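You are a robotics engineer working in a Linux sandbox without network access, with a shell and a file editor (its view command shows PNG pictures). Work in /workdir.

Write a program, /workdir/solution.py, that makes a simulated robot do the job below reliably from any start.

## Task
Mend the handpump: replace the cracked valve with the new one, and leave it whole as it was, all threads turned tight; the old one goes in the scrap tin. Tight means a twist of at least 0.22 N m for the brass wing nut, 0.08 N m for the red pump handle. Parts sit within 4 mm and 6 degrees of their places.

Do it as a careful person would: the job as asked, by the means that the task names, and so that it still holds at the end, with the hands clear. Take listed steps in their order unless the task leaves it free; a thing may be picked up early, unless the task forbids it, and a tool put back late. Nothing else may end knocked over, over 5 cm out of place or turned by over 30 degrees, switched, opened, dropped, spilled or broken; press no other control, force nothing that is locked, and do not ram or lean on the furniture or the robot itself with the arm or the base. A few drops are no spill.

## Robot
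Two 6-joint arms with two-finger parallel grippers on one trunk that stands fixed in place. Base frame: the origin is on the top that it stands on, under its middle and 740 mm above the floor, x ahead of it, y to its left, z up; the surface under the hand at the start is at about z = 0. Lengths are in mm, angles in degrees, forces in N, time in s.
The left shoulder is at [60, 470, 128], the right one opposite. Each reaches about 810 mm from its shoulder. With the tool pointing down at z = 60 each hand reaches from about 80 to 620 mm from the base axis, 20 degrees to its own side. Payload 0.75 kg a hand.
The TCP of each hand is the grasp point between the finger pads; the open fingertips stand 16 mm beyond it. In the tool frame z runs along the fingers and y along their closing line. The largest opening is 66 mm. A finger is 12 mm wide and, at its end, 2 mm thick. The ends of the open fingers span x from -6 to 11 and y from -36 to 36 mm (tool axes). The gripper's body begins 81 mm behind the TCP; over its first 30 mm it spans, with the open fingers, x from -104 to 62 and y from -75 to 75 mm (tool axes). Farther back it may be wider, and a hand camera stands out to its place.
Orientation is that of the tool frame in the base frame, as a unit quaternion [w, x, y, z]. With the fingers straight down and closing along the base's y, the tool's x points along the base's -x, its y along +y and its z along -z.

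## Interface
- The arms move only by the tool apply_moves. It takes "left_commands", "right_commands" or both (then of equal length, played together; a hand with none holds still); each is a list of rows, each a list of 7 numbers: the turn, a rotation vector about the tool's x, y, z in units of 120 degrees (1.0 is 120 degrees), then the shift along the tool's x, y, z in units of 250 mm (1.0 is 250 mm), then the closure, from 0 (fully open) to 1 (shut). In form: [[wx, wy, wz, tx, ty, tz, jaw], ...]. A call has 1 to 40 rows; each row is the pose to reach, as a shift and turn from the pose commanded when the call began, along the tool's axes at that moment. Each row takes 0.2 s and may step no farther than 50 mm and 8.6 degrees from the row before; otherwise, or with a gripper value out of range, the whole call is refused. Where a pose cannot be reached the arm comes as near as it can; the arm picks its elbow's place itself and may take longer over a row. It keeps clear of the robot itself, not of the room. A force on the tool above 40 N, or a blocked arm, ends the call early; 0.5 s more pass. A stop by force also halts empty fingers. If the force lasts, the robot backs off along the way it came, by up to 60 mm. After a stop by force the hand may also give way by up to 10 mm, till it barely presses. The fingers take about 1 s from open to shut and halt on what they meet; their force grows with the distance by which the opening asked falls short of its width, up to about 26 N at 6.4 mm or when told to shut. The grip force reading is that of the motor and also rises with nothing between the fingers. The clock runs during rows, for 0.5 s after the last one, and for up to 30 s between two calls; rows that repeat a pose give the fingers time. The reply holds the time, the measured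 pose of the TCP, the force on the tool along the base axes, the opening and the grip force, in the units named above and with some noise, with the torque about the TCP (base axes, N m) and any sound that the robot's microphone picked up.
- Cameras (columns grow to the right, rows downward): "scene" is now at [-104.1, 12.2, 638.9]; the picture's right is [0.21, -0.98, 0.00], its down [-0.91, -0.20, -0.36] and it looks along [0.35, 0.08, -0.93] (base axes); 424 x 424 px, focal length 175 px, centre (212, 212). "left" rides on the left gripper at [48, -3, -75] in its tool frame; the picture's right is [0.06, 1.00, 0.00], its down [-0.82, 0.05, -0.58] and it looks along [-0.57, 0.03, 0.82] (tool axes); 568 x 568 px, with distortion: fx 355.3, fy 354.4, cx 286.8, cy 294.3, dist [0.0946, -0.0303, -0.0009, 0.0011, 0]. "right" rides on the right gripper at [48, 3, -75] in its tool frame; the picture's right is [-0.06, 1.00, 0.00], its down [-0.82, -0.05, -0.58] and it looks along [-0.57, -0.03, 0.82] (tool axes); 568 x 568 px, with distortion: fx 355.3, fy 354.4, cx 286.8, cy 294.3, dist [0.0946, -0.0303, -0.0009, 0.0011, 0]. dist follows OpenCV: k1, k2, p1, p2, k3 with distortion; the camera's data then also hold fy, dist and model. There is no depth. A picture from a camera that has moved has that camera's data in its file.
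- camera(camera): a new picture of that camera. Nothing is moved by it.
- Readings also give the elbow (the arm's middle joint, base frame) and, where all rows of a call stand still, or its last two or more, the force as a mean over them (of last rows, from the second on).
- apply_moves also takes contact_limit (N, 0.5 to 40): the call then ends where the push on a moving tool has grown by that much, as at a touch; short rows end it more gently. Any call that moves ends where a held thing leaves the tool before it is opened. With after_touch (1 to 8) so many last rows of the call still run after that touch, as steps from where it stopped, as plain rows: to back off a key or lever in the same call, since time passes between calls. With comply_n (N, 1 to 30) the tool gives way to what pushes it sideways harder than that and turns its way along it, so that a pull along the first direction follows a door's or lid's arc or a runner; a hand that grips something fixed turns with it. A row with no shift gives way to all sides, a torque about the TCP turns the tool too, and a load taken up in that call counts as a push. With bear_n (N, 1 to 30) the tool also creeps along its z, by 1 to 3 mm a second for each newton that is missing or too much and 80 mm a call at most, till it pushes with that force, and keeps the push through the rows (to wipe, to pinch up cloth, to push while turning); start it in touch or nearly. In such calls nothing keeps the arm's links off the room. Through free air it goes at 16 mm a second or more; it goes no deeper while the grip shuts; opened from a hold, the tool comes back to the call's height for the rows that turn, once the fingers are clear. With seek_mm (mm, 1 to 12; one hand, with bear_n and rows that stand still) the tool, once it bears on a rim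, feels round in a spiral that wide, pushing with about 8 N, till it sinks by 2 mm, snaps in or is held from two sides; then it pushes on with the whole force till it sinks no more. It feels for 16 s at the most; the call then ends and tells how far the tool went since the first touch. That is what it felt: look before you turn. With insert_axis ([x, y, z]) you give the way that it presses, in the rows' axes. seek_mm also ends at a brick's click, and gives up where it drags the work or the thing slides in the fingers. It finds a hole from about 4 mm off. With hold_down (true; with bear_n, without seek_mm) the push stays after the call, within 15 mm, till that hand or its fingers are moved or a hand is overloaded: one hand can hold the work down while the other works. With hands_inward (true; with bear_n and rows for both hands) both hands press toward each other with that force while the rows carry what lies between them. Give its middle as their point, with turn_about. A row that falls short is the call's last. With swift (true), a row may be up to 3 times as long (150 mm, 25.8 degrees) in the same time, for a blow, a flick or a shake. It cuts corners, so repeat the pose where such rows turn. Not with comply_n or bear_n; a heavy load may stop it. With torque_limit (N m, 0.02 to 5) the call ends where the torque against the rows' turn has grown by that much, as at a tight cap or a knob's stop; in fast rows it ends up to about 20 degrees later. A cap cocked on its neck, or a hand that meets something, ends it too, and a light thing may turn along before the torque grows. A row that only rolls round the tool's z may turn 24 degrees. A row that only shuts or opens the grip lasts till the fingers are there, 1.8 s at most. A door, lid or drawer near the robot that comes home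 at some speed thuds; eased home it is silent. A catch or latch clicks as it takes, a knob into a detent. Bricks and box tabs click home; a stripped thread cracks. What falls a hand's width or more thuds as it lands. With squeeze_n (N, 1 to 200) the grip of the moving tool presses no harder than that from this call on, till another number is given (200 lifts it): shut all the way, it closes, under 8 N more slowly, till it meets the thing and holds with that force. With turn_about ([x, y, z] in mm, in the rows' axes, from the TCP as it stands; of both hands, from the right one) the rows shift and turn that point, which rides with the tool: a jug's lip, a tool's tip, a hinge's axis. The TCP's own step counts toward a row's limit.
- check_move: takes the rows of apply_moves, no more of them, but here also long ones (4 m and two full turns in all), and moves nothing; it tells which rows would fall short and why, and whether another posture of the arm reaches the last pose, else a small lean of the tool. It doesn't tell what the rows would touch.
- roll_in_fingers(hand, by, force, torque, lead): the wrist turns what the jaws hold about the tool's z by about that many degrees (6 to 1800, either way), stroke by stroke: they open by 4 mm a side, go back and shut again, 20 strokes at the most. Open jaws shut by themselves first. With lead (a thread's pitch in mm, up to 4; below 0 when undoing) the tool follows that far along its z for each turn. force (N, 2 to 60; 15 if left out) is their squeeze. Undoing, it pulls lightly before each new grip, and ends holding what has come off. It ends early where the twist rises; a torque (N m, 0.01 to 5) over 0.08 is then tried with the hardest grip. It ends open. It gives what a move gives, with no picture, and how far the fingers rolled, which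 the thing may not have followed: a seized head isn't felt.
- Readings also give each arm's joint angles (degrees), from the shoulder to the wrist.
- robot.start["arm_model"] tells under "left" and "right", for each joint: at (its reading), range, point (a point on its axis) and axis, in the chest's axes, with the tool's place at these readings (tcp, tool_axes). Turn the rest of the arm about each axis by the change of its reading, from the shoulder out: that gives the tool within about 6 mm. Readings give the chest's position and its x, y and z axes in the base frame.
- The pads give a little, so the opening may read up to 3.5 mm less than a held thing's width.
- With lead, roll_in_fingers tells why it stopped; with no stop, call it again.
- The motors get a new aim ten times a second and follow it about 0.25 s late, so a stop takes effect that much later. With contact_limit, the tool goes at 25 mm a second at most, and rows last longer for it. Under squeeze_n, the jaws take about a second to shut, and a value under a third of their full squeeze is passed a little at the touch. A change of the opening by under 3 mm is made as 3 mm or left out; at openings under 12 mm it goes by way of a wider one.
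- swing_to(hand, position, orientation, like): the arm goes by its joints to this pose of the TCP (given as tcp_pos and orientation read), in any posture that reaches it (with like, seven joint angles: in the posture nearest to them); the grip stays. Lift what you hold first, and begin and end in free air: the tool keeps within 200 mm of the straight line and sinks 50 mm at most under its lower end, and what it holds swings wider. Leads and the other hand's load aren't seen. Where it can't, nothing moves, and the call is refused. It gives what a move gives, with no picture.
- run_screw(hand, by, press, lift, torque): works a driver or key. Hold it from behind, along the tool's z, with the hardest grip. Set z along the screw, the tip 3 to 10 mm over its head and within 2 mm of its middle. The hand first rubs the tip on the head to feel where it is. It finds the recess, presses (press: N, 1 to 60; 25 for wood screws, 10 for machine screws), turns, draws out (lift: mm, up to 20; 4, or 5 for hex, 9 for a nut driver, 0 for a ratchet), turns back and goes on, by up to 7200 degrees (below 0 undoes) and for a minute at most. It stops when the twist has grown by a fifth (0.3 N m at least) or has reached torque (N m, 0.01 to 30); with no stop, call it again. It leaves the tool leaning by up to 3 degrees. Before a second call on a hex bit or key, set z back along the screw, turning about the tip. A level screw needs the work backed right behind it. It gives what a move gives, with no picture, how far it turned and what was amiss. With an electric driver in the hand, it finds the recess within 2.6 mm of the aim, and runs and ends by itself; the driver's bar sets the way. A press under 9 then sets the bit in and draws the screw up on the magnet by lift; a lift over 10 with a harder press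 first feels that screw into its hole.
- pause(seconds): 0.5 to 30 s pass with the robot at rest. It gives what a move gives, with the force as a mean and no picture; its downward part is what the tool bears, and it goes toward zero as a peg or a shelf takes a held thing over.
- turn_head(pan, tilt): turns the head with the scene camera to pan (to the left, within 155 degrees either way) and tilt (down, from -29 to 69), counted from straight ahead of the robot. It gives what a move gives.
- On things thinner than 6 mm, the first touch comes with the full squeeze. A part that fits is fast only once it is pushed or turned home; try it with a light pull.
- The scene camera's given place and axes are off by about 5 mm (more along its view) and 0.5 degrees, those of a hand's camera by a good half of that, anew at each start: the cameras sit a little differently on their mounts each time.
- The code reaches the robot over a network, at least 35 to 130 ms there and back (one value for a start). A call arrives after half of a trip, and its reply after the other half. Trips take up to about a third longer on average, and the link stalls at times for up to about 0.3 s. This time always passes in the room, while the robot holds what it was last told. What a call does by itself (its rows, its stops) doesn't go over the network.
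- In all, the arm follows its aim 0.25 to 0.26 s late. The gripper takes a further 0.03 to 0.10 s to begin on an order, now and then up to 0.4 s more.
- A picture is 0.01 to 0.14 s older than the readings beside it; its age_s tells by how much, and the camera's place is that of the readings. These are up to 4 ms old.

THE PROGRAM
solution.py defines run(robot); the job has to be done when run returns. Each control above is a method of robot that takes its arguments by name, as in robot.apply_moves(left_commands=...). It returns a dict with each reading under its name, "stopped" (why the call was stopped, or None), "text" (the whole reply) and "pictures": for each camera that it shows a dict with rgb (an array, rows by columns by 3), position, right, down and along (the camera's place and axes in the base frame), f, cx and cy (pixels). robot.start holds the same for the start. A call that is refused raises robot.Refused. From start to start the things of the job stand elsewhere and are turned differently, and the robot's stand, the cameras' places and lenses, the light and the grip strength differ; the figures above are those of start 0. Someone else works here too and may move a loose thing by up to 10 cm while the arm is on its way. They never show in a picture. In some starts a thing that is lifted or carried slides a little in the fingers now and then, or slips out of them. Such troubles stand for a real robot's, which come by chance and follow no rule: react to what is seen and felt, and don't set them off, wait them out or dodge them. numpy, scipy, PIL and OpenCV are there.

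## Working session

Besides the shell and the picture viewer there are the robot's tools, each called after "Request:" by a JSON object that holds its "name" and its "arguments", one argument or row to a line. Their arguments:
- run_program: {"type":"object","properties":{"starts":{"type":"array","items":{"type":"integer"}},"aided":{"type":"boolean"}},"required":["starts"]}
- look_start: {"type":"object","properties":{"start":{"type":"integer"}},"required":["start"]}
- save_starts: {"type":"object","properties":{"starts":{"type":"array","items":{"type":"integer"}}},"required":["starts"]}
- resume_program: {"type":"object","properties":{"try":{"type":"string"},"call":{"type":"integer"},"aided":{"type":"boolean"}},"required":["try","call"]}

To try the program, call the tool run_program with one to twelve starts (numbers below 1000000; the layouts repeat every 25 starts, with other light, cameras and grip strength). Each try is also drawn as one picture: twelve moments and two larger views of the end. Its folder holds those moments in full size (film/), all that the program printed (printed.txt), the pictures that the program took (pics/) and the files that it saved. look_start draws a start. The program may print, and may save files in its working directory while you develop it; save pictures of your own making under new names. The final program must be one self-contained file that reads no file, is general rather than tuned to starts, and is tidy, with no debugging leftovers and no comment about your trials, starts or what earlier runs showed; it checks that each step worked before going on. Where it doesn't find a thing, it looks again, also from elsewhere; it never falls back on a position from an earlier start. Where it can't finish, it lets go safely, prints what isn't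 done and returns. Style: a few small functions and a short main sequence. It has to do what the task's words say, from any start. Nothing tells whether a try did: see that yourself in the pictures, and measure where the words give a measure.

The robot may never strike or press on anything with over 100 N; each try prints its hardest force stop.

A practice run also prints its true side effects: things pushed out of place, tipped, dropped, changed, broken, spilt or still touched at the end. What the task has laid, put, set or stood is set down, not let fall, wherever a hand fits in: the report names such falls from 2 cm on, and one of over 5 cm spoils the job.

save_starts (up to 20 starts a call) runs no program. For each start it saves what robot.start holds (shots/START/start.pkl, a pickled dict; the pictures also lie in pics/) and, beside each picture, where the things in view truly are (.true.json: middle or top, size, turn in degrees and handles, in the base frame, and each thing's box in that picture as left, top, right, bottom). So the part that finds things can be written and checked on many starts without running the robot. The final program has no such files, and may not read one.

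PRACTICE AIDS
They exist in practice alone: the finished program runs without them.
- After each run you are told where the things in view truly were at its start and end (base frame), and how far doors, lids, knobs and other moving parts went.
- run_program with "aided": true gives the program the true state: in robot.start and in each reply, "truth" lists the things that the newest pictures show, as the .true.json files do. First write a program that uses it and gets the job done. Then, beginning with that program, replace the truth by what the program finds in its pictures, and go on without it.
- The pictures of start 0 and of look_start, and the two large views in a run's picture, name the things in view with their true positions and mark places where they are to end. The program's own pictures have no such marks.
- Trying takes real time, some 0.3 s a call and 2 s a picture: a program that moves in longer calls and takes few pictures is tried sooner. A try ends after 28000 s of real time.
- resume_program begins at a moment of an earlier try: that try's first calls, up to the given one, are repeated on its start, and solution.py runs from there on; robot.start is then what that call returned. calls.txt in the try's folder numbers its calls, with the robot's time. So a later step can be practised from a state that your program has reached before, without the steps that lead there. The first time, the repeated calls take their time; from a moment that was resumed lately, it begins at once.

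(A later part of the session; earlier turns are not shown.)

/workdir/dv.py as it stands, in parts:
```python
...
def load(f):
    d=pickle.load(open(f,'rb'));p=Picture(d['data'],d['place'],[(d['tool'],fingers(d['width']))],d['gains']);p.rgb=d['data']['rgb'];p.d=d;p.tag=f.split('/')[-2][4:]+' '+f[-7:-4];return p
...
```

```bash
cd /workdir; cat src/c_pictures.py src/d_arm.py
```

```text
# ---------------------------------------------------------------- pictures

HUES = {"green": (135, 42, .2), "red": (0, 12, .45), "brass": (34, 21, .5), "wood": (39, 14, .15)}
NEAR, FAR = (20, 12, 8), (45, 30, 20, 12, 8)  # how many pixels off a fit looks for a colour's edge, step by step


def balance(rgb):
    """Channel gains that give the wooden top, which fills much of this picture, its own colour."""
    hue, purity, value = cv2.split(cv2.cvtColor(rgb.astype(np.float32), cv2.COLOR_RGB2HSV))
    wood = rgb[(hue > 15) & (hue < 75) & (purity > .1) & (purity < .45) & (value > np.median(value))]
    return np.float32([1.12, 1.01, .8] / np.median(wood / wood.mean(1, keepdims=True), 0))


class Picture:
    def __init__(self, data, place, in_front, gains):
        self.place, self.in_front = place, in_front
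        self.focus, self.centre = np.array([data["f"], data["fy"]]), np.array([data["cx"], data["cy"]])
        self.dist = np.array(data["dist"], float)
        self.smooth = cv2.GaussianBlur(data["rgb"].astype(np.float32) * gains, (0, 0), .7)
        hue, purity, _ = cv2.split(cv2.cvtColor(self.smooth + 3, cv2.COLOR_RGB2HSV))
        self.masks = {name: cv2.GaussianBlur(np.float32((np.abs(wrap(hue - h)) < spread) & (purity > least)), (0, 0), 1.5)
                      for name, (h, spread, least) in HUES.items()}

    def pixels(self, T, points):
        """Where the points of a thing at pose T show."""
        p = apply(inv(self.place) @ T, points)
        x, y = np.moveaxis(p[..., :2] / np.maximum(p[..., 2:], 1), -1, 0)
        k1, k2, p1, p2, k3 = self.dist
        r = np.minimum(x * x + y * y, 1.8)
        g = 1 + r * (k1 + r * (k2 + r * k3))
        return np.stack([x * g + 2 * p1 * x * y + p2 * (r + 2 * x * x),
                         y * g + 2 * p2 * x * y + p1 * (r + 2 * y * y)], -1) * self.focus + self.centre

    def blobs(self, colour, height, least, most):
        """Where patches of a colour lie if they are at this height; least and most bound their area in mm²."""
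        _, _, stats, middles = cv2.connectedComponentsWithStats(np.uint8(self.masks[colour] > .5))
        K = np.array([[self.focus[0], 0, self.centre[0]], [0, self.focus[1], self.centre[1]], [0, 0, 1]])
        rays = np.c_[cv2.undistortPoints(middles[:, None], K, self.dist)[:, 0], np.ones(len(middles))] @ self.place[:3, :3].T
        depth = (height - self.place[2, 3]) / rays[:, 2]
        area = stats[:, 4] * (depth / self.focus[0]) ** 2
        return [self.place[:3, 3] + rays[i] * depth[i] for i in np.argsort(-area)
                if i and 0 < depth[i] < 800 and least < area[i] < most]

    def cover(self, T, shape):
        """How much of a shape at pose T lies on its own colours, from 0 to 1."""
        return np.mean([cv2.remap(self.masks[s.colour], np.float32([self.pixels(T, .75 * s.points + .25 * s.points.mean(0))]),
                                  None, cv2.INTER_LINEAR).mean() for s in shape if s.colour])

    def shows(self, T, points, others=()):
        """Which points lie in the picture with none of the (pose, shape) others before them."""
        at = self.pixels(T, points)
        seen = ((at > 4) & (at < len(self.smooth) - 5)).all(1)
        for place, shape in [*self.in_front, *others]:
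            eye, there = apply(inv(place), self.place[:3, 3]), apply(inv(place) @ T, points)
            for solid in shape:
                seen[seen] = ~solid.hides(eye, there[seen])
        return seen

    def outline(self, T, shape, others, step=4):
        """Points on a shape's visible edges, their outward normals in the picture and the colour inside."""
        eye, points, normals, colours = apply(inv(T), self.place[:3, 3]), [], [], []
        for solid in shape:
            front = solid.faces @ np.r_[eye, 1] > 0
            rim = front[:, 0] != front[:, 1]
            use = rim | front[:, 0] & solid.sharp
            ends, at = solid.ends[use], self.pixels(T, solid.ends[use])
            length = np.cumsum(np.r_[0, np.linalg.norm(at[:, 1] - at[:, 0], axis=1).clip(1e-3, 600)])
            i, part = np.divmod(np.interp(np.arange(step / 2, length[-1], step), length, range(len(length))), 1)
            i = i.astype(int)
            along = ends[i, 1] - ends[i, 0]
            p = ends[i, 0] + along * part[:, None]
            normal = (self.pixels(T, p + along * .01) - self.pixels(T, p))[:, ::-1] * [1, -1]
            outward = (normal * (self.pixels(T, p) - self.pixels(T, solid.points.mean(0)))).sum(1)
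            points.append(p)
            normals.append(normal * (np.sign(outward) / (np.linalg.norm(normal, axis=1) + 1e-12))[:, None])
            colours.append(np.where(rim[use][i], solid.colour, ""))
        points, normals, colours = map(np.concatenate, (points, normals, colours))
        seen = self.shows(T, points, [(T, shape), *others])
        return points[seen], normals[seen], colours[seen]

    def edges(self, at, normals, reach, colours=None):
        """How far along each normal the picture has an edge (given colours: where that colour ends)."""
        steps = np.arange(-reach - 1, reach + 1.1, .5 if colours is None else 1)
        line = at[:, None] + normals[:, None] * steps[:, None]

        def sample(image, rows):
            return sum(cv2.remap(image, np.float32(line + k * normals[:, None, ::-1] * [1, -1])[rows], None,
                                 cv2.INTER_LINEAR, borderMode=cv2.BORDER_REPLICATE) for k in (-1.5, 0, 1.5)) / 3

        if colours is None:
            profile = sample(self.smooth, slice(None))
            slope = np.linalg.norm(profile[:, 2:] - profile[:, :-2], axis=2)
        else:
            slope = np.zeros((len(at), len(steps) - 2))
            for colour in set(colours) - {""}:
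                profile = sample(self.masks[colour], colours == colour)
                slope[colours == colour] = 25 * (profile[:, :-2] - profile[:, 2:]).clip(0)
        before, middle, after, steps = slope[:, :-2], slope[:, 1:-1], slope[:, 2:], steps[2:-2]
        peak = middle * (middle >= after) * (middle > before)
        best = np.arange(len(at)), np.argmax(np.sqrt(peak) * np.exp(-.75 * (steps / reach) ** 2), 1)
        fine = (before - after)[best] / np.minimum((before + after - 2 * middle)[best], -1e-6) / 2
        return np.where(peak[best] > 4, steps[best[1]] + fine * (steps[1] - steps[0]), np.nan)

    def fit(self, T, shape, doubt, others=(), rough=()):
        """Lay a shape on its edges, starting at pose T, which may be off by doubt (a nudge or its covariance).

        Gives the pose, the share of the shape's edges that were found, and the covariance that they alone leave."""
        start, prior = T, np.linalg.inv(doubt if np.ndim(doubt) == 2 else np.diag(np.square(doubt)))
        for i, reach in enumerate([*rough, 6, 4, 3, 2, 2]):
            points, normals, colours = self.outline(T, shape, others)
            if len(points) < 10:
                return start, 0, None
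            at, step = self.pixels(T, points), np.zeros(6)
            miss = np.nan_to_num(self.edges(at, normals, reach, colours if i < len(rough) else None), nan=1e3)
            J = np.stack([((self.pixels(T @ nudge(e), points) - at) * normals).sum(1) * 1e3 for e in np.eye(6) * 1e-3], 1)
            for k in range(6):
                weight = 1 / (1 + ((miss - J @ step) / (reach / min(k + 1, 4))) ** 2) ** 2 / (2 + reach ** 2 / 4)
                firm = J.T @ (J * weight[:, None])
                step = np.linalg.solve(firm + prior, J.T @ (weight * miss) - prior @ gap(start, T))
            T = T @ nudge(step)
        return T, (np.abs(miss - J @ step) < 1).sum() / max(len(miss), 30), np.linalg.inv(firm + 1e-6 * np.eye(6))

    def spot(self, guesses, shape, doubt, others=(), rough=NEAR):
        """The best fit that starts from one of the guesses that lie best on the shape's colours."""
        best = sorted(guesses, key=lambda T: -self.cover(T, shape))[:3] if len(guesses) > 3 else guesses
        return max((self.fit(T, shape, doubt, others, r) for T in best for r in ((), rough)),
                   key=lambda found: found[1], default=(HOME, 0, None))


# ---------------------------------------------------------------- the arm

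class Arm:
    """One arm, in the pump's frame. Its readings are off, so it learns their error from pictures of the pump."""

    JOINTS = [0, 1, 3, 4, 5, 6]
    DOUBT = np.array([[.01, .3, .3, 2.3, 1.5, 2],        # joint offsets
                      [.001, .03, .08, .25, .25, .001],  # joint flex for each N m
                      [.25, .25, .25, 2.5, 2.5, 2.5],    # the camera on its mount
                      [.3, .3, 10, 30, 30, 1.5]])        # the pump on the top
    NOISE = carry(upright(Z * 110)) @ np.diag([.01, .01, .01, .05, .05, .05]) @ carry(upright(Z * 110)).T

    def __init__(self, robot, name):
        self.robot, self.name, self.reply = robot, name, robot.start
        model, camera = robot.start["arm_model"][name], robot.start["pictures"][name]
        chest = np.array(robot.start["chest position"])
        self.at, self.point, self.axis = (np.array(model[k], float)[self.JOINTS] for k in ("at", "point", "axis"))
        self.point += chest
        self.axis /= np.linalg.norm(self.axis, axis=1)[:, None]
        self.rest = frame(model["tool_axes"], model["tcp"] + chest)
        self.mount = inv(self.read()) @ frame([camera[k] for k in ("right", "down", "along")], camera["position"])
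        self.pump, self.error, self.sightings, self.gains = HOME, np.zeros((4, 6)), [], None
        self.covariance = np.diag(self.DOUBT.ravel() ** 2)
        self.command, self.jaw, self.sag, self.way = self.read(), 0., np.zeros(6), np.zeros(6)

    def get(self, reading):
        return self.reply[f"{self.name}_{reading}"]

    def read(self):
        w, *v = self.get("orientation")
        angle = 2 * np.degrees(np.arctan2(np.linalg.norm(v), w))
        return pose(rot(np.array(v) / np.linalg.norm(v) * angle), self.get("tcp_pos"))

    def joints(self):
        return self.solve(self.read(), np.array(self.get("joint angles"))[self.JOINTS])

    def chain(self, q):
        """Each joint's axis and place, and the tool's pose, in the base frame."""
        T, axes, points = HOME, [], []
        for point, axis, angle in zip(self.point, self.axis, q - self.at):
            R = rot(axis * angle)
            T = T @ pose(R, point - R @ point)
            axes.append(T[:3, :3] @ axis)
            points.append(apply(T, point))
        return np.array(axes), np.array(points), T @ self.rest

    def solve(self, goal, q):
        for _ in range(40):
            axes, points, T = self.chain(q)
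            miss = np.r_[3 * rotvec(goal[:3, :3] @ T[:3, :3].T), goal[:3, 3] - T[:3, 3]]
            if np.abs(miss).max() < .01:
                break
            J = np.c_[3 * axes, np.radians(np.cross(axes, T[:3, 3] - points))].T
            step = np.linalg.solve(J.T @ J + 1e-3 * np.eye(6), J.T @ miss)
            q = q + step / max(1, np.abs(step).max() / 20)
        return q

    def weight(self, q):
        """Rough torque of the arm's own weight on each joint, N m."""
        axes, points, T = self.chain(q)
        masses = (.8, points[1:3].mean(0), 1), (.7, points[3], 2), (.3, points[4], 4), (.8, apply(T, [-10, 0, -110]), 5)
        return sum((np.cross(c - points, -9.81e-3 * m * Z) * axes).sum(1) * (np.arange(6) <= j) for m, c, j in masses)

    def bend(self, q):
        return self.error[0] + self.error[1] * self.weight(q)

    def origin(self):
        return self.pump @ nudge(self.error[3])

    def here(self):
        q = self.joints()
        return inv(self.origin()) @ self.chain(q + self.bend(q))[2]

    def aim(self, goal, q):
        """Joint readings at which the tool truly stands at goal."""
        true = self.solve(self.origin() @ goal, q)
        return true - self.bend(true - self.bend(true))

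    def camera(self, q):
        """The camera's pose at joint readings q, and how each error moves what it sees."""
        axes, points, T = self.chain(q + self.bend(q))
        place = inv(self.origin()) @ T @ self.mount @ nudge(self.error[2])
        twists = carry(inv(self.origin())) @ np.c_[axes, np.radians(np.cross(points, axes))].T
        return place, np.c_[twists, twists * self.weight(q), carry(place), -np.eye(6)]

    def picture(self):
        data = self.robot.camera(camera=self.name)["pictures"][self.name]
        if self.gains is None:
            self.gains = balance(data["rgb"])
        return Picture(data, self.camera(self.joints())[0], [(self.here(), fingers(self.get("grip_width")))], self.gains)

    def learn(self, picture, shape, others=()):
        """Correct the arm's error by a picture, just taken, of pump parts that are in their places."""
        J = self.camera(self.joints())[1]
        T, share, doubt = picture.spot([HOME], shape, J @ self.covariance @ J.T + 16 * self.NOISE, others, FAR)
        note("learn", self.name, share, gap(upright(Z * 110), T @ upright(Z * 110)))  # dev
        if share > .65:
            self.correct(picture, T, HOME, doubt)
        return share > .65

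    def correct(self, picture, seen, true, doubt):
        """Take in that the picture shows a thing at the pose seen which truly is at true, give or take doubt."""
        q, doubt = self.joints(), carry(true) @ doubt @ carry(true).T + self.NOISE
        self.sightings.append((q, inv(picture.place) @ seen @ inv(true), np.linalg.inv(doubt)))
        for _ in range(3):
            H = np.diag(self.DOUBT.ravel() ** -2)
            slope = H @ self.error.ravel()
            for readings, pump, trust in self.sightings:
                place, J = self.camera(readings)
                H, slope = H + J.T @ trust @ J, slope + J.T @ trust @ gap(HOME, place @ pump)
            self.error = self.error - np.linalg.solve(H, slope).reshape(4, 6)
        self.covariance = np.linalg.inv(H)
        picture.place, picture.in_front = self.camera(q)[0], [(self.here(), picture.in_front[0][1])]

    def send(self, poses, **options):
        """Command these poses, one a row; tells why the call ended early, if it did."""
        for i in range(0, len(poses), 40):
            part = poses[i:i + 40]
            rows = [[*map(float, gap(self.command, T) / np.repeat([120, 250], 3)), self.jaw] for T in part]
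            self.reply = self.robot.apply_moves(**{self.name + "_commands": rows}, **options)
            self.command = part[-1]
            why = self.reply["stopped"] or next((key for key in self.reply if "out of reach" in key), None)
            if why:
                note("STOP", why[:110])  # dev
                self.command = self.read()
                return why

    def follow(self, path, mm=35, deg=8, **options):
        """Go through the true poses of path, leading each joint by its sag and its friction."""
        q, poses = self.joints(), [self.command]
        for T in path:
            last, q = q, self.aim(T, q)
            self.way = np.where(np.abs(q - last) > .06, np.sign(q - last), self.way)
            friction = np.array([.3, .09 * max(self.weight(q)[1], 2), .45, .2, .12, .3])
            poses += between(poses[-1], self.chain(q + self.sag + self.way * friction)[2], mm, deg)
        return self.send(poses[1:], **options)

    def move(self, *goals, mm=30, deg=7, **options):
        path = [self.here()]
        for goal in goals:
            path += between(path[-1], goal, mm, deg)
        return self.follow(path[1:], **options)

    def settle(self, goal, within=1.3, tries=5):
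        """Learn the sag here, in free air, till the tool stands at goal."""
        for i in range(tries):
            q = self.joints()
            self.sag = np.clip(self.sag + (self.aim(goal, q) - q) * (.6 if i else .9), -4, 4)
            if np.linalg.norm(gap(goal, self.here()).reshape(2, 3), axis=1).max() < within:
                break
            self.follow([goal])

    def grip(self, width, **options):
        self.jaw = float(np.clip(1 - width / 66, 0, 1))
        self.send([self.command], **options)
        return self.get("grip_width")

    def view(self, target, side, lean, distance):
        """The tool pose at which the camera has target in the middle of its picture."""
        return tool(target, side, lean, apply(self.mount, Z * distance))

    def look(self, *view):
        self.move(self.view(*view))
        return self.picture()
```

```bash
cd /workdir; cat src/e_survey.py src/f_nuts.py src/z_dev.py build.py x1.py lg dv.py
```

```text
# ---------------------------------------------------------------- getting to know the pump

# Views of the pump: side, lean, distance and the height looked at.
VIEWS = {"left": [(50, 15, 320, 130), (90, 45, 300, 80), (90, 55, 210, 80), (70, 35, 240, 130), (70, 15, 210, 130),
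                  (10, 0, 260, 130), (-20, 15, 190, 130)],
         "right": [(-55, 10, 320, 130), (-85, 45, 260, 130), (-70, 55, 220, 80), (-40, 55, 260, 80),
                   (-55, 20, 210, 130), (-25, 15, 210, 130)]}


def find_pump(arm):
    """Look over the middle of the top for the red handle on its green body."""
    for target in ([160, 60, 130], [200, 140, 130], [200, -40, 130], [300, 60, 130]):
        picture = arm.look(target, 50, 10, 380)
        guesses = [upright(p * [1, 1, 0], a) for p in picture.blobs("red", 220, 400, 4000) for a in range(-90, 90, 10)]
        T, share, doubt = picture.spot(guesses, PUMP, [3, 3, 10, 15, 15, 15], rough=FAR)
        note("find_pump", len(guesses), share, P(T))  # dev
        if share > .65:
            arm.pump = upright(T[:3, 3] * [1, 1, 0], yaw(T))
            return arm.correct(picture, T, HOME, doubt)
    raise Trouble("the pump was not found")


def calibrate(arm):
    seen = sum(arm.learn(arm.look(Z * height, *view), PUMP) for *view, height in VIEWS[arm.name])
    note("calibrated", arm.name, seen, arm.error.ravel(), P(arm.origin()))  # dev
    if seen < 4:
        raise Trouble(f"the {arm.name} hand cannot see the pump well enough")


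# ---------------------------------------------------------------- the wing nuts

# For each hand: its stud, the sides between which it can turn a nut, and the side from which it spins one.
STUDS = {"left": (Y * STUD, (0, 95), 60), "right": (-Y * STUD, (-77, 5), -50)}


def nut_hold(nut, side, by_tips):
    if by_tips:
        return tool(nut[:3, 3] + Z * 15.5, side, 45, (3, 0, 8))
    return tool(nut[:3, 3] + Z * 9, side, 45, (3.5, 0, 11))


def see_nut(arm, nut):
    """Measure how high the nut stands on its stud and where its wings point."""
    picture = arm.picture()
    guesses = [upright(nut[:3, 3] + Z * up, yaw(nut) + a) for a in range(-90, 90, 10) for up in (-2, 0, 2)]
    T, share, doubt = picture.spot(guesses, NUT, [.5, .5, 15, 1, 1, 3], [(HOME, SHELL[-1:])])
    note("see_nut", share, P(T), tru("nut", nut[:3, 3]))  # dev
    seen, nut = inv(picture.place) @ T, upright([*nut[:2, 3], T[2, 3]], yaw(T))
    arm.correct(picture, T, nut, doubt + np.diag([1, 1, 1e4, 0, 0, 1e4]))
    return upright([*nut[:2, 3], (picture.place @ seen)[2, 3]], yaw(T))


def take_hold(arm, nut, way):
    """Grip the nut so that it can be turned as far as may be (way 1 undoes it); gives the path of that turn."""
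    first, last = STUDS[arm.name][1][::way]
    side = first + way * max((way * (yaw(nut) - first) + 15) % 90 - 15, 0)
    by_tips = round((yaw(nut) - side) / 90) % 2
    hold = nut_hold(nut, side, by_tips)
    arm.move(hold @ pose(p=-Z * 8), hold, mm=10)
    arm.settle(hold, 1.8)
    width = arm.grip(0)
    note("hold", side, by_tips, S(arm), gap(hold, arm.here()))  # dev
    return [shift(turn(hold, a, nut[:3, 3]), Z * PITCH * a / 360) for a in np.linspace(0, last - side, 13)]


def let_go(arm):
    arm.grip(52)
    arm.move(arm.here() @ pose(p=-Z * 8))


def spin(arm, nut, halves, R=16, H=14):
    """Run a loose nut along its stud by so many half turns, pushing a wing round with the shut fingertips."""
    side, way = STUDS[arm.name][2], np.sign(halves)

    def tip(angle, height):
        return tool(nut[:3, 3] + R * heading(side + way * angle) + Z * height, side, 45, (3.5, 0, 16))

    start = (way * (yaw(nut) - side) + 60) % 180 - 110
    arm.move(tip(start, 32))
    arm.grip(0)
    arm.settle(tip(start, 32), 2)
    path = []
    for i in range(abs(halves)):
        low, high = np.array([H, 32]) + way * i * PITCH / 2
        path += [tip(start, high), tip(start, low + 4)] + [tip(a, low) for a in np.linspace(start, 110, 8)]
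        path += [tip(105, high - 4), tip(90, high)]
        start = -100
    arm.follow(path)
    return shift(upright(nut[:3, 3], side + way * 125), Z * halves * PITCH / 2)


def comes_off(arm, held):
    """Pull lightly on a gripped nut."""
    before = arm.here()[2, 3]
    arm.move(shift(held, Z * 5), mm=2.5)
    note("pull", arm.here()[2, 3] - before, S(arm))  # dev
    return arm.here()[2, 3] - before > 2


# ---------------------------------------------------------------- dev harness
import pickle,time,traceback
np.set_printoptions(precision=2,suppress=True,linewidth=200)
LOG=[None];NOW={'t':0,'n':0,'truth':[],'pic':0}
def note(*a):
    if LOG[0] is None: LOG[0]=open('log.txt','w')
    print('%6.1f c%d'%(NOW['t'],NOW['n']),*[('%.2f'%x if isinstance(x,float) else x) for x in a],file=LOG[0],flush=True)
def tru(name,near=None):
    c=[t for t in NOW['truth'] if name in t['name']]
    if not c: return None
    pos=lambda t:np.array(t.get('centre') or t['top'])-[130,80,0]
    t=min(c,key=lambda t:np.linalg.norm(pos(t)[:2]-np.array(near)[:2])) if near is not None else c[0]
    return 'TRUE[%s %s yaw %s tilt %s z %s]'%(name,pos(t).astype(int).tolist(),t.get('yaw'),t.get('tilt'),t.get('foot_top_z'))
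def P(T): return '(%s yaw %.1f tilt %.1f)'%(T[:3,3].round(1),yaw(T),tilt(T))
def S(A):
    T=A.here();z=-T[:3,2]
    return 'p%s side %.0f lean %.0f F%s M%s w%s/%s'%(T[:3,3].round(1),np.degrees(np.arctan2(z[1],z[0])),np.degrees(np.arccos(z[2])),A.get('force'),A.get('torque'),A.get('grip_width'),A.get('gripper_force'))
class Proxy:
    def __init__(s,robot): s.r=robot;s.start=robot.start;s.Refused=robot.Refused
    def __getattr__(s,name):
        def call(**k):
            r=getattr(s.r,name)(**k);NOW['n']+=1;NOW['t']=r.get('t',NOW['t']);NOW['truth']=r.get('truth') or NOW['truth']
            for key in r:
                if 'sound' in key or 'heard' in key: note('SOUND',key,r[key])
            if name=='camera': NOW['data']=r['pictures'][k['camera']]
            return r
        return call
_picture=Arm.picture
def picture(s):
    p=_picture(s);NOW['pic']+=1
    d=dict(data=NOW['data'],place=p.place,tool=s.here(),width=s.get('grip_width'),gains=s.gains,truth=NOW['truth'],q=s.joints(),name=s.name)
    pickle.dump(d,open('p%03d.pkl'%NOW['pic'],'wb'));note('PIC',NOW['pic'],s.name);return p
Arm.picture=picture
_follow=Arm.follow;PATHS=[]
def follow(s,path,*a,**k):
    r=_follow(s,path,*a,**k);PATHS.append((s.name,NOW['n'],s.get('grip_width'),np.array(path),s.here(),s.joints(),s.get('force'),s.solve(s.command,s.joints()),s.way.copy(),s.weight(s.joints()),r));return r
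Arm.follow=follow
def checkpoint(tag,*state):
    note('CHECKPOINT',tag)
    pickle.dump([('ARM',{k:v for k,v in a.__dict__.items() if k!='robot'}) if isinstance(a,Arm) else ('',a) for a in state],open('ck_%s.pk'%tag,'wb'))
def restore(robot,run,start,tag):
    out=[]
    for kind,a in pickle.load(open('/workdir/runs/%03d_start%d/ck_%s.pk'%(run,start,tag),'rb')):
        if kind: d=a;a=Arm.__new__(Arm);a.__dict__.update(d);a.robot=robot
        out.append(a)
    return out
_run=run
def run(robot):
    t0=time.time()
    try: _run(Proxy(robot))
    except Exception: note(traceback.format_exc());print(traceback.format_exc()[-300:])
    pickle.dump(PATHS,open('paths.pk','wb'));note('END real',time.time()-t0);print('t',NOW['t'])
import sys,glob
final='final' in sys.argv
files=sorted(glob.glob('/workdir/src/[a-y]_*.py'))
text=''.join(open(f).read() for f in files)
if final: text='\n'.join(l for l in text.split('\n') if not l.endswith('# dev')).rstrip()+'\n'
else:
    for x in sys.argv[1:]: text+='\n'+open('/workdir/'+x).read()
    text+='\n'+open('/workdir/src/z_dev.py').read()
open('/workdir/solution.py','w').write(text)
if not final: open('/workdir/prog.py','w').write(text)
compile(text,'solution.py','exec');print(len(text.split('\n')),'lines')
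def back(arm,nut,side):
    arm.move(nut_hold(nut,side,0)@pose(p=-Z*25));arm.grip(52)
def nut_trial(arm):
    stud,(lo,hi),sp=STUDS[arm.name]
    nut=upright(stud+Z*PLATE_TOP,90)
    arm.move(nut_hold(nut,sp,0)@pose(p=-Z*100));back(arm,nut,sp)
    nut=see_nut(arm,nut)
    path=take_hold(arm,nut,1);arm.follow(path);note('turned',S(arm));let_go(arm)
    nut=see_nut(arm,nut)
    for n in (6,6):
        z0=nut[2,3];nut=spin(arm,nut,n);y0=yaw(nut);back(arm,nut,sp);nut=see_nut(arm,nut);note('RESULT',n/2,(nut[2,3]-z0)/1.25,wrap(yaw(nut)-y0,180))
    checkpoint('spun'+arm.name,arm,nut)
    for i in range(12):
        path=take_hold(arm,nut,1);arm.follow(path);note('turned',S(arm),tru('nut',stud))
        if comes_off(arm,path[-1]): break
        arm.move(path[-1]);let_go(arm);nut=see_nut(arm,nut)
    else: return
    note('FREE',tru('nut',stud))
    hover=shift(path[-1],Z*8);arm.move(hover);arm.settle(hover)
    p=arm.picture();g=[upright(stud+Z*(STUD_TOP+8+u),a) for a in range(0,180,10) for u in(-2,0,2)]
    T,share,_=p.spot(g,NUT,[5,5,15,2,2,3]);note('inhand',share,P(T),tru('nut',stud))
    held=inv(arm.here())@T
    goal=upright(stud+Z*(STUD_TOP+3),yaw(T))@inv(held);arm.move(goal,mm=3);arm.settle(goal,.7,8)
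    note('hover',P(arm.here()@held),tru('nut',stud))
    p=arm.picture();T,share,_=p.spot([arm.here()@held],NUT,[5,5,15,2,2,3]);note('inhand',share,P(T),tru('nut',stud))
    arm.move(shift(goal,-Z*6),mm=2);note('down',P(arm.here()@held),S(arm),tru('nut',stud))
    arm.picture()
    for a in range(1,4):
        arm.follow([shift(turn(goal,-(hi-lo)/3*(a-1+k/5),stud),-Z*7) for k in range(1,6)]);note('on',P(arm.here()@held),S(arm),tru('nut',stud))
    arm.picture()
    end=arm.here()
    if comes_off(arm,end): note('NOT ON',tru('nut',stud));arm.picture();return
    arm.move(end);let_go(arm);nut=see_nut(arm,shift(nut,-Z*.5))
    for i in range(2):
        path=take_hold(arm,nut,-1);arm.follow(path);note('turned',S(arm),tru('nut',stud));let_go(arm);nut=see_nut(arm,nut)
    z0=nut[2,3];n=-int((z0-148)/.625);nut=spin(arm,nut,n);y0=yaw(nut);back(arm,nut,sp);nut=see_nut(arm,nut);note('RESULT',n/2,(nut[2,3]-z0)/1.25,wrap(yaw(nut)-y0,180))
    for i in range(12):
        path=take_hold(arm,nut,-1);m0=arm.get('torque')[2];tight=False
        for k in range(1,13,1 if nut[2,3]<147.7 else 3):
            arm.follow(path[k:k+(1 if nut[2,3]<147.7 else 3)]);note('tighten',S(arm),tru('nut',stud))
            if arm.get('torque')[2]-m0>.42: tight=True;break
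        arm.move(arm.here());let_go(arm);nut=see_nut(arm,nut)
        if tight: break
    arm.move(arm.here()@pose(p=-Z*80))
def run(robot):
    left,right=Arm(robot,'left'),Arm(robot,'right')
    find_pump(left)
    calibrate(left)
    import os
    if int(os.getcwd().split('start')[1])%2==0: return nut_trial(left)
    left.move(tool([130,230,330],50,10))
    right.pump=left.origin();calibrate(right);nut_trial(right)
#!/bin/bash
# lg run start pattern [cut]
grep -E "$3|Error|STOP|SOUND|Trouble" runs/$(printf %03d $1)_start$2/log.txt | sed -E 's/TRUE\[/T[/; s/ +/ /g; s/\[ /[/g; s/ tilt / t/g; s/^ //' | cut -c1-${4:-190}
# offline helpers
from prog import *
import prog,pickle,glob,os
prog.LOG[0]=open('/dev/null','w')
def load(f):
    d=pickle.load(open(f,'rb'));p=Picture(d['data'],d['place'],[(d['tool'],fingers(d['width']))],d['gains']);p.rgb=d['data']['rgb'];p.d=d;p.tag=f.split('/')[-2][4:]+' '+f[-7:-4];return p
def pic(run,start,n): return load('/workdir/runs/%03d_start%d/p%03d.pkl'%(run,start,n))
def draw(p,items=(),k=1.,flip=True,crop=None,text=None):
    im=cv2.resize(p.rgb[:,:,::-1],None,fx=k,fy=k,interpolation=cv2.INTER_CUBIC if k>1 else cv2.INTER_AREA)
    for n,(T,shape) in enumerate(items):
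        Q,_,_=p.outline(T,shape,[it for j,it in enumerate(items) if j!=n],step=5/k)
        for u in p.pixels(T,Q): cv2.circle(im,tuple((((u+.5)*k-.5)*16).astype(int)),12,[(255,0,255),(255,255,0),(0,255,255)][n%3],-1,cv2.LINE_AA,4)
    if crop is not None:
        c,h=crop;c=(np.array(c)*k).astype(int);h=int(round(h*k));im=cv2.copyMakeBorder(im,h,h,h,h,0);c=c.clip(0,len(im)-2*h);im=im[c[1]:c[1]+2*h,c[0]:c[0]+2*h]
    im=np.ascontiguousarray(im[::-1,::-1] if flip else im);cv2.putText(im,p.tag if text is None else text,(4,16),0,.5,(0,255,255),1);return im
def zoom(p,point,mm,items=(),size=320,text=None):
    d=np.linalg.norm(p.place[:3,3]-point);k=size/(mm*355/d);return draw(p,items,k,crop=(p.pixels(HOME,[point])[0],size/2/k),text=text)
def grid(ims,cols,out='/workdir/v/a.png'):
    ims=list(ims);h=max(i.shape[0] for i in ims);w=max(i.shape[1] for i in ims)
    ims=[cv2.copyMakeBorder(i,0,h-i.shape[0],0,w-i.shape[1],0) for i in ims]
    while len(ims)%cols: ims.append(ims[0]*0)
    cv2.imwrite(out,np.vstack([np.hstack(ims[i:i+cols]) for i in range(0,len(ims),cols)]))
if __name__=='__main__':
    import sys
    a=sys.argv[1:];k=float(a[0]);cols=int(a[1]);run=int(a[2]);ims=[]
    for x in a[3:]:
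        if ':' in x: s,x=x.split(':')
        lo,_,hi=x.partition('-');ims+=[draw(pic(run,int(s),n),k=k) for n in range(int(lo),int(hi or lo)+1)]
    grid(ims,cols)
```

View /workdir/start0/pics/000_scene.png

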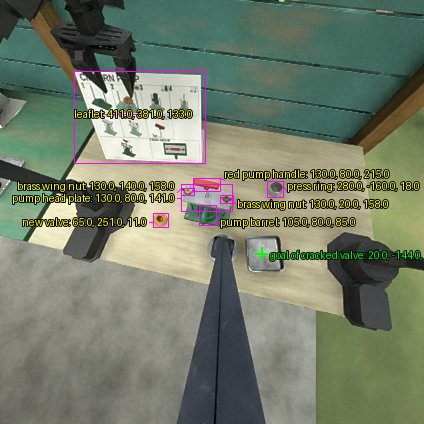

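```bash
cd /workdir; cat world.py plan2.py plan4.py plan5.py | cut -c1-220; python3 -c "
import pickle
L=pickle.load(open('v/layouts.pkl','rb'));print(type(L));print(list(L.items())[0] if isinstance(L,dict) else L[0])"
```

```text
from core import *
import pickle
np.set_printoptions(precision=1,suppress=True,linewidth=170)
LAY=pickle.load(open('/workdir/v/layouts.pkl','rb'))
class Rb: start=pickle.load(open('/workdir/shots/0/start.pkl','rb'))
AL,AR=Arm(Rb,'left'),Arm(Rb,'right');ARM={'left':AL,'right':AR}
def boxpts(lo,hi,st=7):
    g=np.stack(np.meshgrid(*[np.linspace(a,b,max(2,int((b-a)/st)+2)) for a,b in zip(lo,hi)]),-1).reshape(-1,3)
    return g[((g==lo)|(g==hi)).any(1)]
def hand(w):
    F=[]
    for z in np.arange(16,-75,-3.):
        hx=np.interp(z,[-75,-50,-6,16],[30,30,13,5]);cx=np.interp(z,[-50,16],[0,3.5]);inner=w/2+(16-z)*.04;outer=w/2+np.interp(z,[-75,-52,16],[29,29,2])
        F+=[[cx+a*hx,s*y,z] for a in(-1,-.5,0,.5,1) for s in(-1,1) for y in(inner,outer)]
    B=np.vstack([boxpts([-22,-75,-105],[22,75,-74]),boxpts([35,-20,-100],[62,20,-73]),boxpts([-104,-35,-150],[-40,35,-93],12),boxpts([-40,-35,-240],[40,35,-105],12)])
    return np.array(F),B
def sbox(P,lo,hi):
    d=np.maximum(np.array(lo)-P,P-hi);return np.linalg.norm(np.maximum(d,0),axis=1)+np.minimum(d.max(1),0)
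def scyl(P,x,y,r,z0,z1):
    d=np.c_[np.hypot(P[:,0]-x,P[:,1]-y)-r,np.maximum(z0-P[:,2],P[:,2]-z1)];return np.linalg.norm(np.maximum(d,0),axis=1)+np.minimum(d.max(1),0)
def leaflet(P,s):
    (x,y),yaw=LAY[s]['leaf'];Q=apply(inv(pose(rot(Z*(yaw+90)),[x,y,0])@pose(rot(Y*29),[-96.5,0,0])),P)
    return sbox(Q,[0,-210,0],[40,210,303])
PARTS=dict(table=lambda P:P[:,2],base=lambda P:np.minimum(sbox(P,[86,-4,0],[174,164,15]),scyl(P,130,80,39,0,40.5)),
 studs=lambda P:np.minimum(scyl(P,130,20,4,0,156),scyl(P,130,140,4,0,156)),barrel=lambda P:np.minimum(scyl(P,130,80,29,0,135),sbox(P,[52,70,75],[110,90,120])),
 plate=lambda P:sbox(P,[101,5,135],[159,155,147]),rod=lambda P:scyl(P,130,80,5,135,215),handle=lambda P:sbox(P,[121,44,213],[139,116,228]),handlex=lambda P:sbox(P,[94,71,213],[166,89,228]),
 mast=lambda P:np.minimum(scyl(P,0,0,52,0,45),scyl(P,0,0,32,0,700)),ring=lambda P:scyl(P,280,-160,26,0,36),
 bases=lambda P:np.minimum(scyl(P,60,470,100,0,90),scyl(P,60,-470,100,0,90)))
def ik(side,T,q0=None):
    A=ARM[side];w=T[:3,3]-200*T[:3,2];best=None
    q1=np.degrees(np.arctan2(A.point[0][1]-w[1],w[0]-60))
    for q4,q5 in ((0,90),(50,50),(-50,50),(0,-40)) if q0 is None else [(0,0)]:
        q=A.solve(T,np.array([q1,0,100,q4,q5,0.]) if q0 is None else q0);q[3:]=(q[3:]+180)%360-180
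        e=np.abs(gap(T,A.forward(q))).max();m=np.minimum(q-A.limits[:,0],A.limits[:,1]-q).min()
        if e<.5 and (best is None or (m>0)+(q[4]>0)*.5>best[0]): best=((m>0)+(q[4]>0)*.5,q,m)
    return best[1:] if best else (None,-99)
def check(side,T,w,parts=PARTS,skip=(),starts=range(25),q0=None):
    q,m=ik(side,T,q0);F,B=hand(w);P=apply(T,np.vstack([F,B]));r=np.zeros(len(P))
    if q is not None:
        _,pt,_=ARM[side].axes(q);t=np.linspace(0,1,15)[:,None]
        Lk=np.vstack([pt[1]+(pt[2]-pt[1])*t,pt[2]+(pt[3]-pt[2])*t,pt[3]+(pt[4]-pt[3])*t]);n0=len(P);P=np.vstack([P,Lk]);r=np.r_[r,np.full(45,35)]
    d={k:(f(P)-r)[:(n0 if k=='bases' and q is not None else None)].min() for k,f in parts.items() if k not in skip}
    lf=[(leaflet(P,s)-r).min() for s in starts];d['leaf%d'%list(starts)[np.argmin(lf)]]=min(lf)
    return q,m,d
def show(tag,side,T,w,skip=('handlex',),n=4,**k):
    q,m,d=check(side,T,w,skip=skip,**k)
    print(tag,side[0],'q',None if q is None else np.round(q).astype(int),'m %.0f'%m,' '.join('%s %.0f'%kv for kv in sorted(d.items(),key=lambda kv:kv[1])[:n]))
    return q
def at(point,side,lean,c,roll=0): return tool(point,side,lean,roll)@pose(p=-np.array(c,float))
if __name__=='__main__':
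    for side,y,azs in(('left',140,(-20,-10,0,45,90,98)),('right',20,(-82,-75,-40,0,10,20))):
      for lean in (35,45):
        for a in azs: show(f'nut az{a} lean{lean}',side,at([130,y,156],a,lean,(3.5,0,11)),54,skip=('handlex','plate','studs'))
    for side,y,azs in(('left',140,(30,50,70)),('right',20,(-30,-50,-70))):
      for lean in (20,25,30,35):
        for a in azs:
            d=[check(side,at([130+16*np.cos(t),y+16*np.sin(t),158],a,lean,(3.5,0,16)),0,skip=('handlex','plate','studs'),starts=[5]) for t in np.arange(8)*np.pi/4]
            print('spin',side,a,lean,'m %.0f'%min(x[1] for x in d),'clear %.0f'%min(min(x[2].values()) for x in d))
from world import *
from core import *
MOUNT={s:inv(ARM[s].read())@(lambda p:pose(np.c_[p["right"],p["down"],p["along"]],p["position"]))(Rb.start["pictures"][s]) for s in ARM}
def view(arm,target,side,lean,dist,roll=0):
    T=tool([0,0,0],side,lean,roll);C=T@MOUNT[arm]
    return shift(T,np.array(target)-apply(C,[0,0,dist]))
def twist(A,q,C):
    ax,pt,_=A.axes(q);return np.c_[ax@C[:3,:3],np.radians(np.cross(ax,C[:3,3]-pt))@C[:3,:3]].T
def adj(T):
    R,p=T[:3,:3],T[:3,3];return np.block([[R,0*R],[np.radians(np.cross(p,R.T).T),R]])
PUMP=pose(p=[130,80,110])
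def jac(arm,q,C):
    A=ARM[arm];tw=twist(A,q,C);J=np.zeros((6,39));o=0 if arm=='left' else 18
    J[:,o:o+6]=tw;J[:,o+6:o+12]=tw*A.weight(q);J[:,36:]=-adj(inv(C)@PUMP)[:,[2,3,4]];return J,o
def analyse(views,work,finger=False):
    pr=np.tile([1,1,1,2,2,2,.01,.2,.3,.5,.5,.01,.3,.3,.3,3,3,3],2);H=np.diag(1/np.r_[pr,20,100,100]**2)
    for arm,T in views:
        q,m=ik(arm,T);C=T@MOUNT[arm];J,o=jac(arm,q,C);J[:,o+12:o+18]=np.eye(6)
        J=adj(inv(PUMP)@C)@J;H+=J.T@np.diag(1/np.array([.2,.2,.2,.4,.4,.4])**2)@J
    if finger:
        for arm,o in(('left',0),('right',18)):
            J=np.zeros((3,39));J[:,o+12:o+18]=adj(pose(p=[-3.5,0,-16])@MOUNT[arm])[3:];H+=J.T@J/.4**2
    S=np.linalg.inv(H)
    for tag,arm,T in work:
        q,m=ik(arm,T);J,o=jac(arm,q,T);print('   ',tag,arm,np.round(np.sqrt(np.diag(J@S@J.T)),2).tolist())
if __name__=='__main__':
    P=[130,80,115];V=[]
    for arm,L in (('left',[(50,10,330,0),(80,35,260,0),(55,45,200,0),(10,15,260,0),(-25,20,250,0),(20,35,190,0),(60,20,230,35),(40,25,240,-35)]),('right',[(-55,15,330,0),(-70,40,260,0),(-45,45,210,0),(-20,20,260,0),(-20,
        for v in L:
            T=view(arm,P,*v);show(str(v),arm,T,66);V.append((arm,T))
    W=[('nut0','left',at([130,140,156],0,45,(3.5,0,11))),('nut90','left',at([130,140,156],90,45,(3.5,0,11))),('valve','left',tool([130,80,50],0,27)),('barrel','left',tool([130,80,130],0,18)),('park','left',tool([300,-50,
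    analyse(V,W);print();analyse(V,W,True);print()
    V2=[V[i] for i in(0,1,2,4,5,8,9,11,12)];analyse(V2,W);print();analyse(V2,W,True)
from plan2 import *
VL=[(50,15,320,130),(90,45,300,80),(90,55,210,80),(70,35,240,130),(70,15,210,130),(10,0,260,130),(-20,15,190,130)]
VR=[(-55,10,320,130),(-85,45,260,130),(-70,55,220,80),(-40,55,260,80),(-55,20,210,130),(-25,15,210,130)]
def pathcheck(arm,Ts,w=66,skip=('handlex',),starts=[5,10,17,22,24,2,19]):
    for A,B in zip(Ts,Ts[1:]):
        R=[check(arm,T,w,skip=skip,starts=starts) for T in between(A,B,25,8)]
        d=min((v,k) for r in R for k,v in r[2].items());print(arm,B[:3,3],'m %.0f'%min(r[1] for r in R),d[1],'%.0f'%d[0],np.round(R[-1][0]) if R[-1][0] is not None else None)
if __name__=='__main__':
  for arm,V in(('left',VL),('right',VR)):
    Ts=[ARM[arm].read()]+[view(arm,[130,80,z],s,l,d) for s,l,d,z in V]
    Ts+=[view(arm,[130,80,130],*V[0][:3])]
    if arm=='left': Ts+=[view(arm,[100,230,0],30,-10,400),view(arm,[250,50,0],70,-20,400)]
    else: Ts+=[view(arm,[80,-220,0],-10,-10,380),view(arm,[270,-60,0],-60,-15,380)]
    pathcheck(arm,Ts)
from plan2 import *
TINS=[inv(pose(rot(Z*L['tin'][1]),[*L['tin'][0],0])) for L in LAY.values() if L['tin']]
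PARTS['tin']=lambda P:np.min([sbox(apply(T,P[P[:,2]<70]) if (P[:,2]<70).any() else P[:1]*0+999,[-60,-60,0],[60,60,30]).min() for T in TINS])*np.ones(len(P))
HARD=[5,10,17,22,24,2,19,21,23,1,3]
def best(arm,x,y,z,lean,sides,w,skip,c=(3.5,0,8),parts=PARTS):
    out=[]
    for s in sides:
        q,m,d=check(arm,at([x,y,z],s,lean,c),w,parts=parts,skip=skip+('table','handlex'),starts=HARD)
        if q is not None and m>=3 and q[2]>20 and q[4]>22 and q[2]<150: out.append((min(d.values()),s,min(d,key=d.get)))
    return max(out) if out else (-99,0,'-')
def table(tag,arm,xs,ys,z,lean,sides,w,skip,parts=PARTS):
    print(tag,'columns y=',list(ys))
    for x in xs: print('x%4d '%x,' '.join('%4.0f@%-4d%-5s'%(b[0],b[1],b[2][:5]) for b in [best(arm,x,y,z,lean,sides,w,skip,parts=parts) for y in ys]))
if __name__=='__main__':
    top=('handle','rod','plate')
    table('unit','left',(70,100,130,160),(230,260,290,320),170,55,(30,45,60,75,90),40,top)
    table('barrel','left',(20,60,100,220,260,300),(-80,-40,200,260,320),90,18,(0,20,40,60,90,120),66,top)
    table('valve','left',(190,220,250,280,310),(-100,-70,-40,-10),14,27,(-45,-25,0,30,60,90,120),44,())
    table('valve','right',(190,220,250,280,310),(-100,-70,-40,-10),14,27,(-90,-60,-30,0),44,())
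    table('nutB','right',(130,160,190,220,300,340),(-100,-70,-40),12,45,(-100,-77,-60,-40,-20,0,20),52,())
    table('nutA','left',(20,50,80,110,140),(200,230,260,290),12,45,(0,20,40,60,75,95),52,())
<class 'dict'>
(0, {'valve': ((65, 251), -73), 'tin': ((20, -144), -77), 'leaf': ((411, 381), -81)})
```

```bash
cd /workdir; cat > s1.py <<'E'
import pickle,glob,numpy as np
np.set_printoptions(precision=2,suppress=True,linewidth=200)
for f in sorted(glob.glob('runs/*/paths.pk')):
    R=pickle.load(open(f,'rb'))
    if not R or len(R[0])<11: print(f,len(R),'old');continue
    for name in('left','right'):
        D=[r for r in R if r[0]==name and not r[10] and r[2]>45]
        if len(D)<8: continue
        d=np.array([r[7]-r[5] for r in D]);way=np.array([r[8] for r in D]);w=np.array([r[9] for r in D])
        print(f,name,len(D))
        for j in range(6):
            A=np.c_[np.ones(len(D)),w[:,j],way[:,j]];c=np.linalg.lstsq(A,d[:,j],rcond=1e-3)[0]
            print('  j',j,c,'res %.2f'%np.std(d[:,j]-A@c),'w %.2f..%.2f'%(w[:,j].min(),w[:,j].max()))
E
python3 s1.py; python3 - <<'E'
import pickle
s=pickle.load(open('/workdir/shots/0/start.pkl','rb'))
print(s['arm_model']['left']['range'],s['arm_model']['right']['range']);print(s['arm_model']['left']['point'],s['arm_model']['left']['axis'])
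L=pickle.load(open('/workdir/v/layouts.pkl','rb'))
for k,v in L.items(): print(k,v['valve'] and v['valve'][0],v['tin'],v['leaf'],end=' | ')
E
```

```text
runs/018_start0/paths.pk 8 old
runs/018_start10/paths.pk 8 old
runs/018_start3/paths.pk 8 old
runs/019_start0/paths.pk 205 old
runs/019_start3/paths.pk 214 old
runs/020_start0/paths.pk 64 old
runs/020_start3/paths.pk 80 old
runs/021_start0/paths.pk 46 old
runs/022_start0/paths.pk 110 old
runs/022_start3/paths.pk 118 old
[[-175.0, 175.0], [-104.0, 70.0], [0.0, 0.0], [2.0, 178.0], [-175.0, 175.0], [-105.0, 126.0], [-175.0, 175.0]] [[-175.0, 175.0], [-104.0, 70.0], [0.0, 0.0], [2.0, 178.0], [-175.0, 175.0], [-105.0, 126.0], [-175.0, 175.0]]
[[60.0, 470.0, -48.0], [60.0, 470.0, 0.0], [60.0, 470.0, 0.0], [43.1, 481.9, 305.2], [192.5, 376.6, 386.2], [267.3, 323.9, 426.6], [265.8, 324.8, 321.9]] [[0.0, 0.0, -1.0], [0.5762, 0.8173, 0.0], [0.0, 0.0, 0.0], [0.5762, 0.8173, 0.0], [-0.7473, 0.5269, -0.4049], [0.5766, 0.817, -0.0009], [0.0141, -0.0088, 0.9999]]
0 (65, 251) ((20, -144), -77) ((411, 381), -81) | 1 (237, 150) ((93, -214), -55) ((427, 285), -93) | 2 (0, 225) ((96, -277), -72) ((341, 326), -103) | 3 (39, 303) ((113, -212), -92) ((433, 263), -91) | 4 (234, 86) ((32, -209), -79) ((424, 366), -84) | 5 (7, 229) ((49, -147), -77) ((302, 281), -92) | 6 (155, 259) ((120, -265), -107) ((384, 381), -96) | 7 (161, 278) ((164, -279), -77) ((393, 299), -94) | 8 (161, 218) ((69, -219), -121) ((403, 373), -83) | 9 (16, 310) ((29, -156), -88) ((436, 411), -80) | 10 (102, 193) ((45, -156), -98) ((337, 254), -104) | 11 (163, 338) ((156, -226), -101) ((420, 417), -92) | 12 (217, 246) ((110, -185), -127) ((403, 410), -87) | 13 (35, 109) ((35, -218), -80) ((378, 382), -79) | 14 (123, 239) ((70, -256), -78) ((374, 365), -74) | 15 (205, 338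) ((-6, -234), -54) ((411, 370), -79) | 16 (72, 197) ((152, -214), -112) ((446, 307), -97) | 17 (85, 270) ((9, -186), -72) ((304, 339), -98) | 18 (339, 75) ((141, -187), -119) ((363, 408), -81) | 19 (47, 222) ((166, -299), -51) ((352, 369), -100) | 20 (142, 261) None ((358, 343), -99) | 21 (105, 259) ((139, -256), -113.0) ((351, 331), -93) | 22 (102, 314) ((65, -227), -104) ((330, 341), -102) | 23 (7, 181) ((141, -258), -66.0) ((384, 265), -100) | 24 (119, 271) ((45, -220), -117) ((359, 240), -71) | 25 (65, 251) ((20, -144), -77) ((411, 381), -81) | 26 (237, 150) ((93, -214), -55) ((427, 285), -93) | 27 (0, 225) ((96, -277), -72) ((341, 326), -103) | 
```

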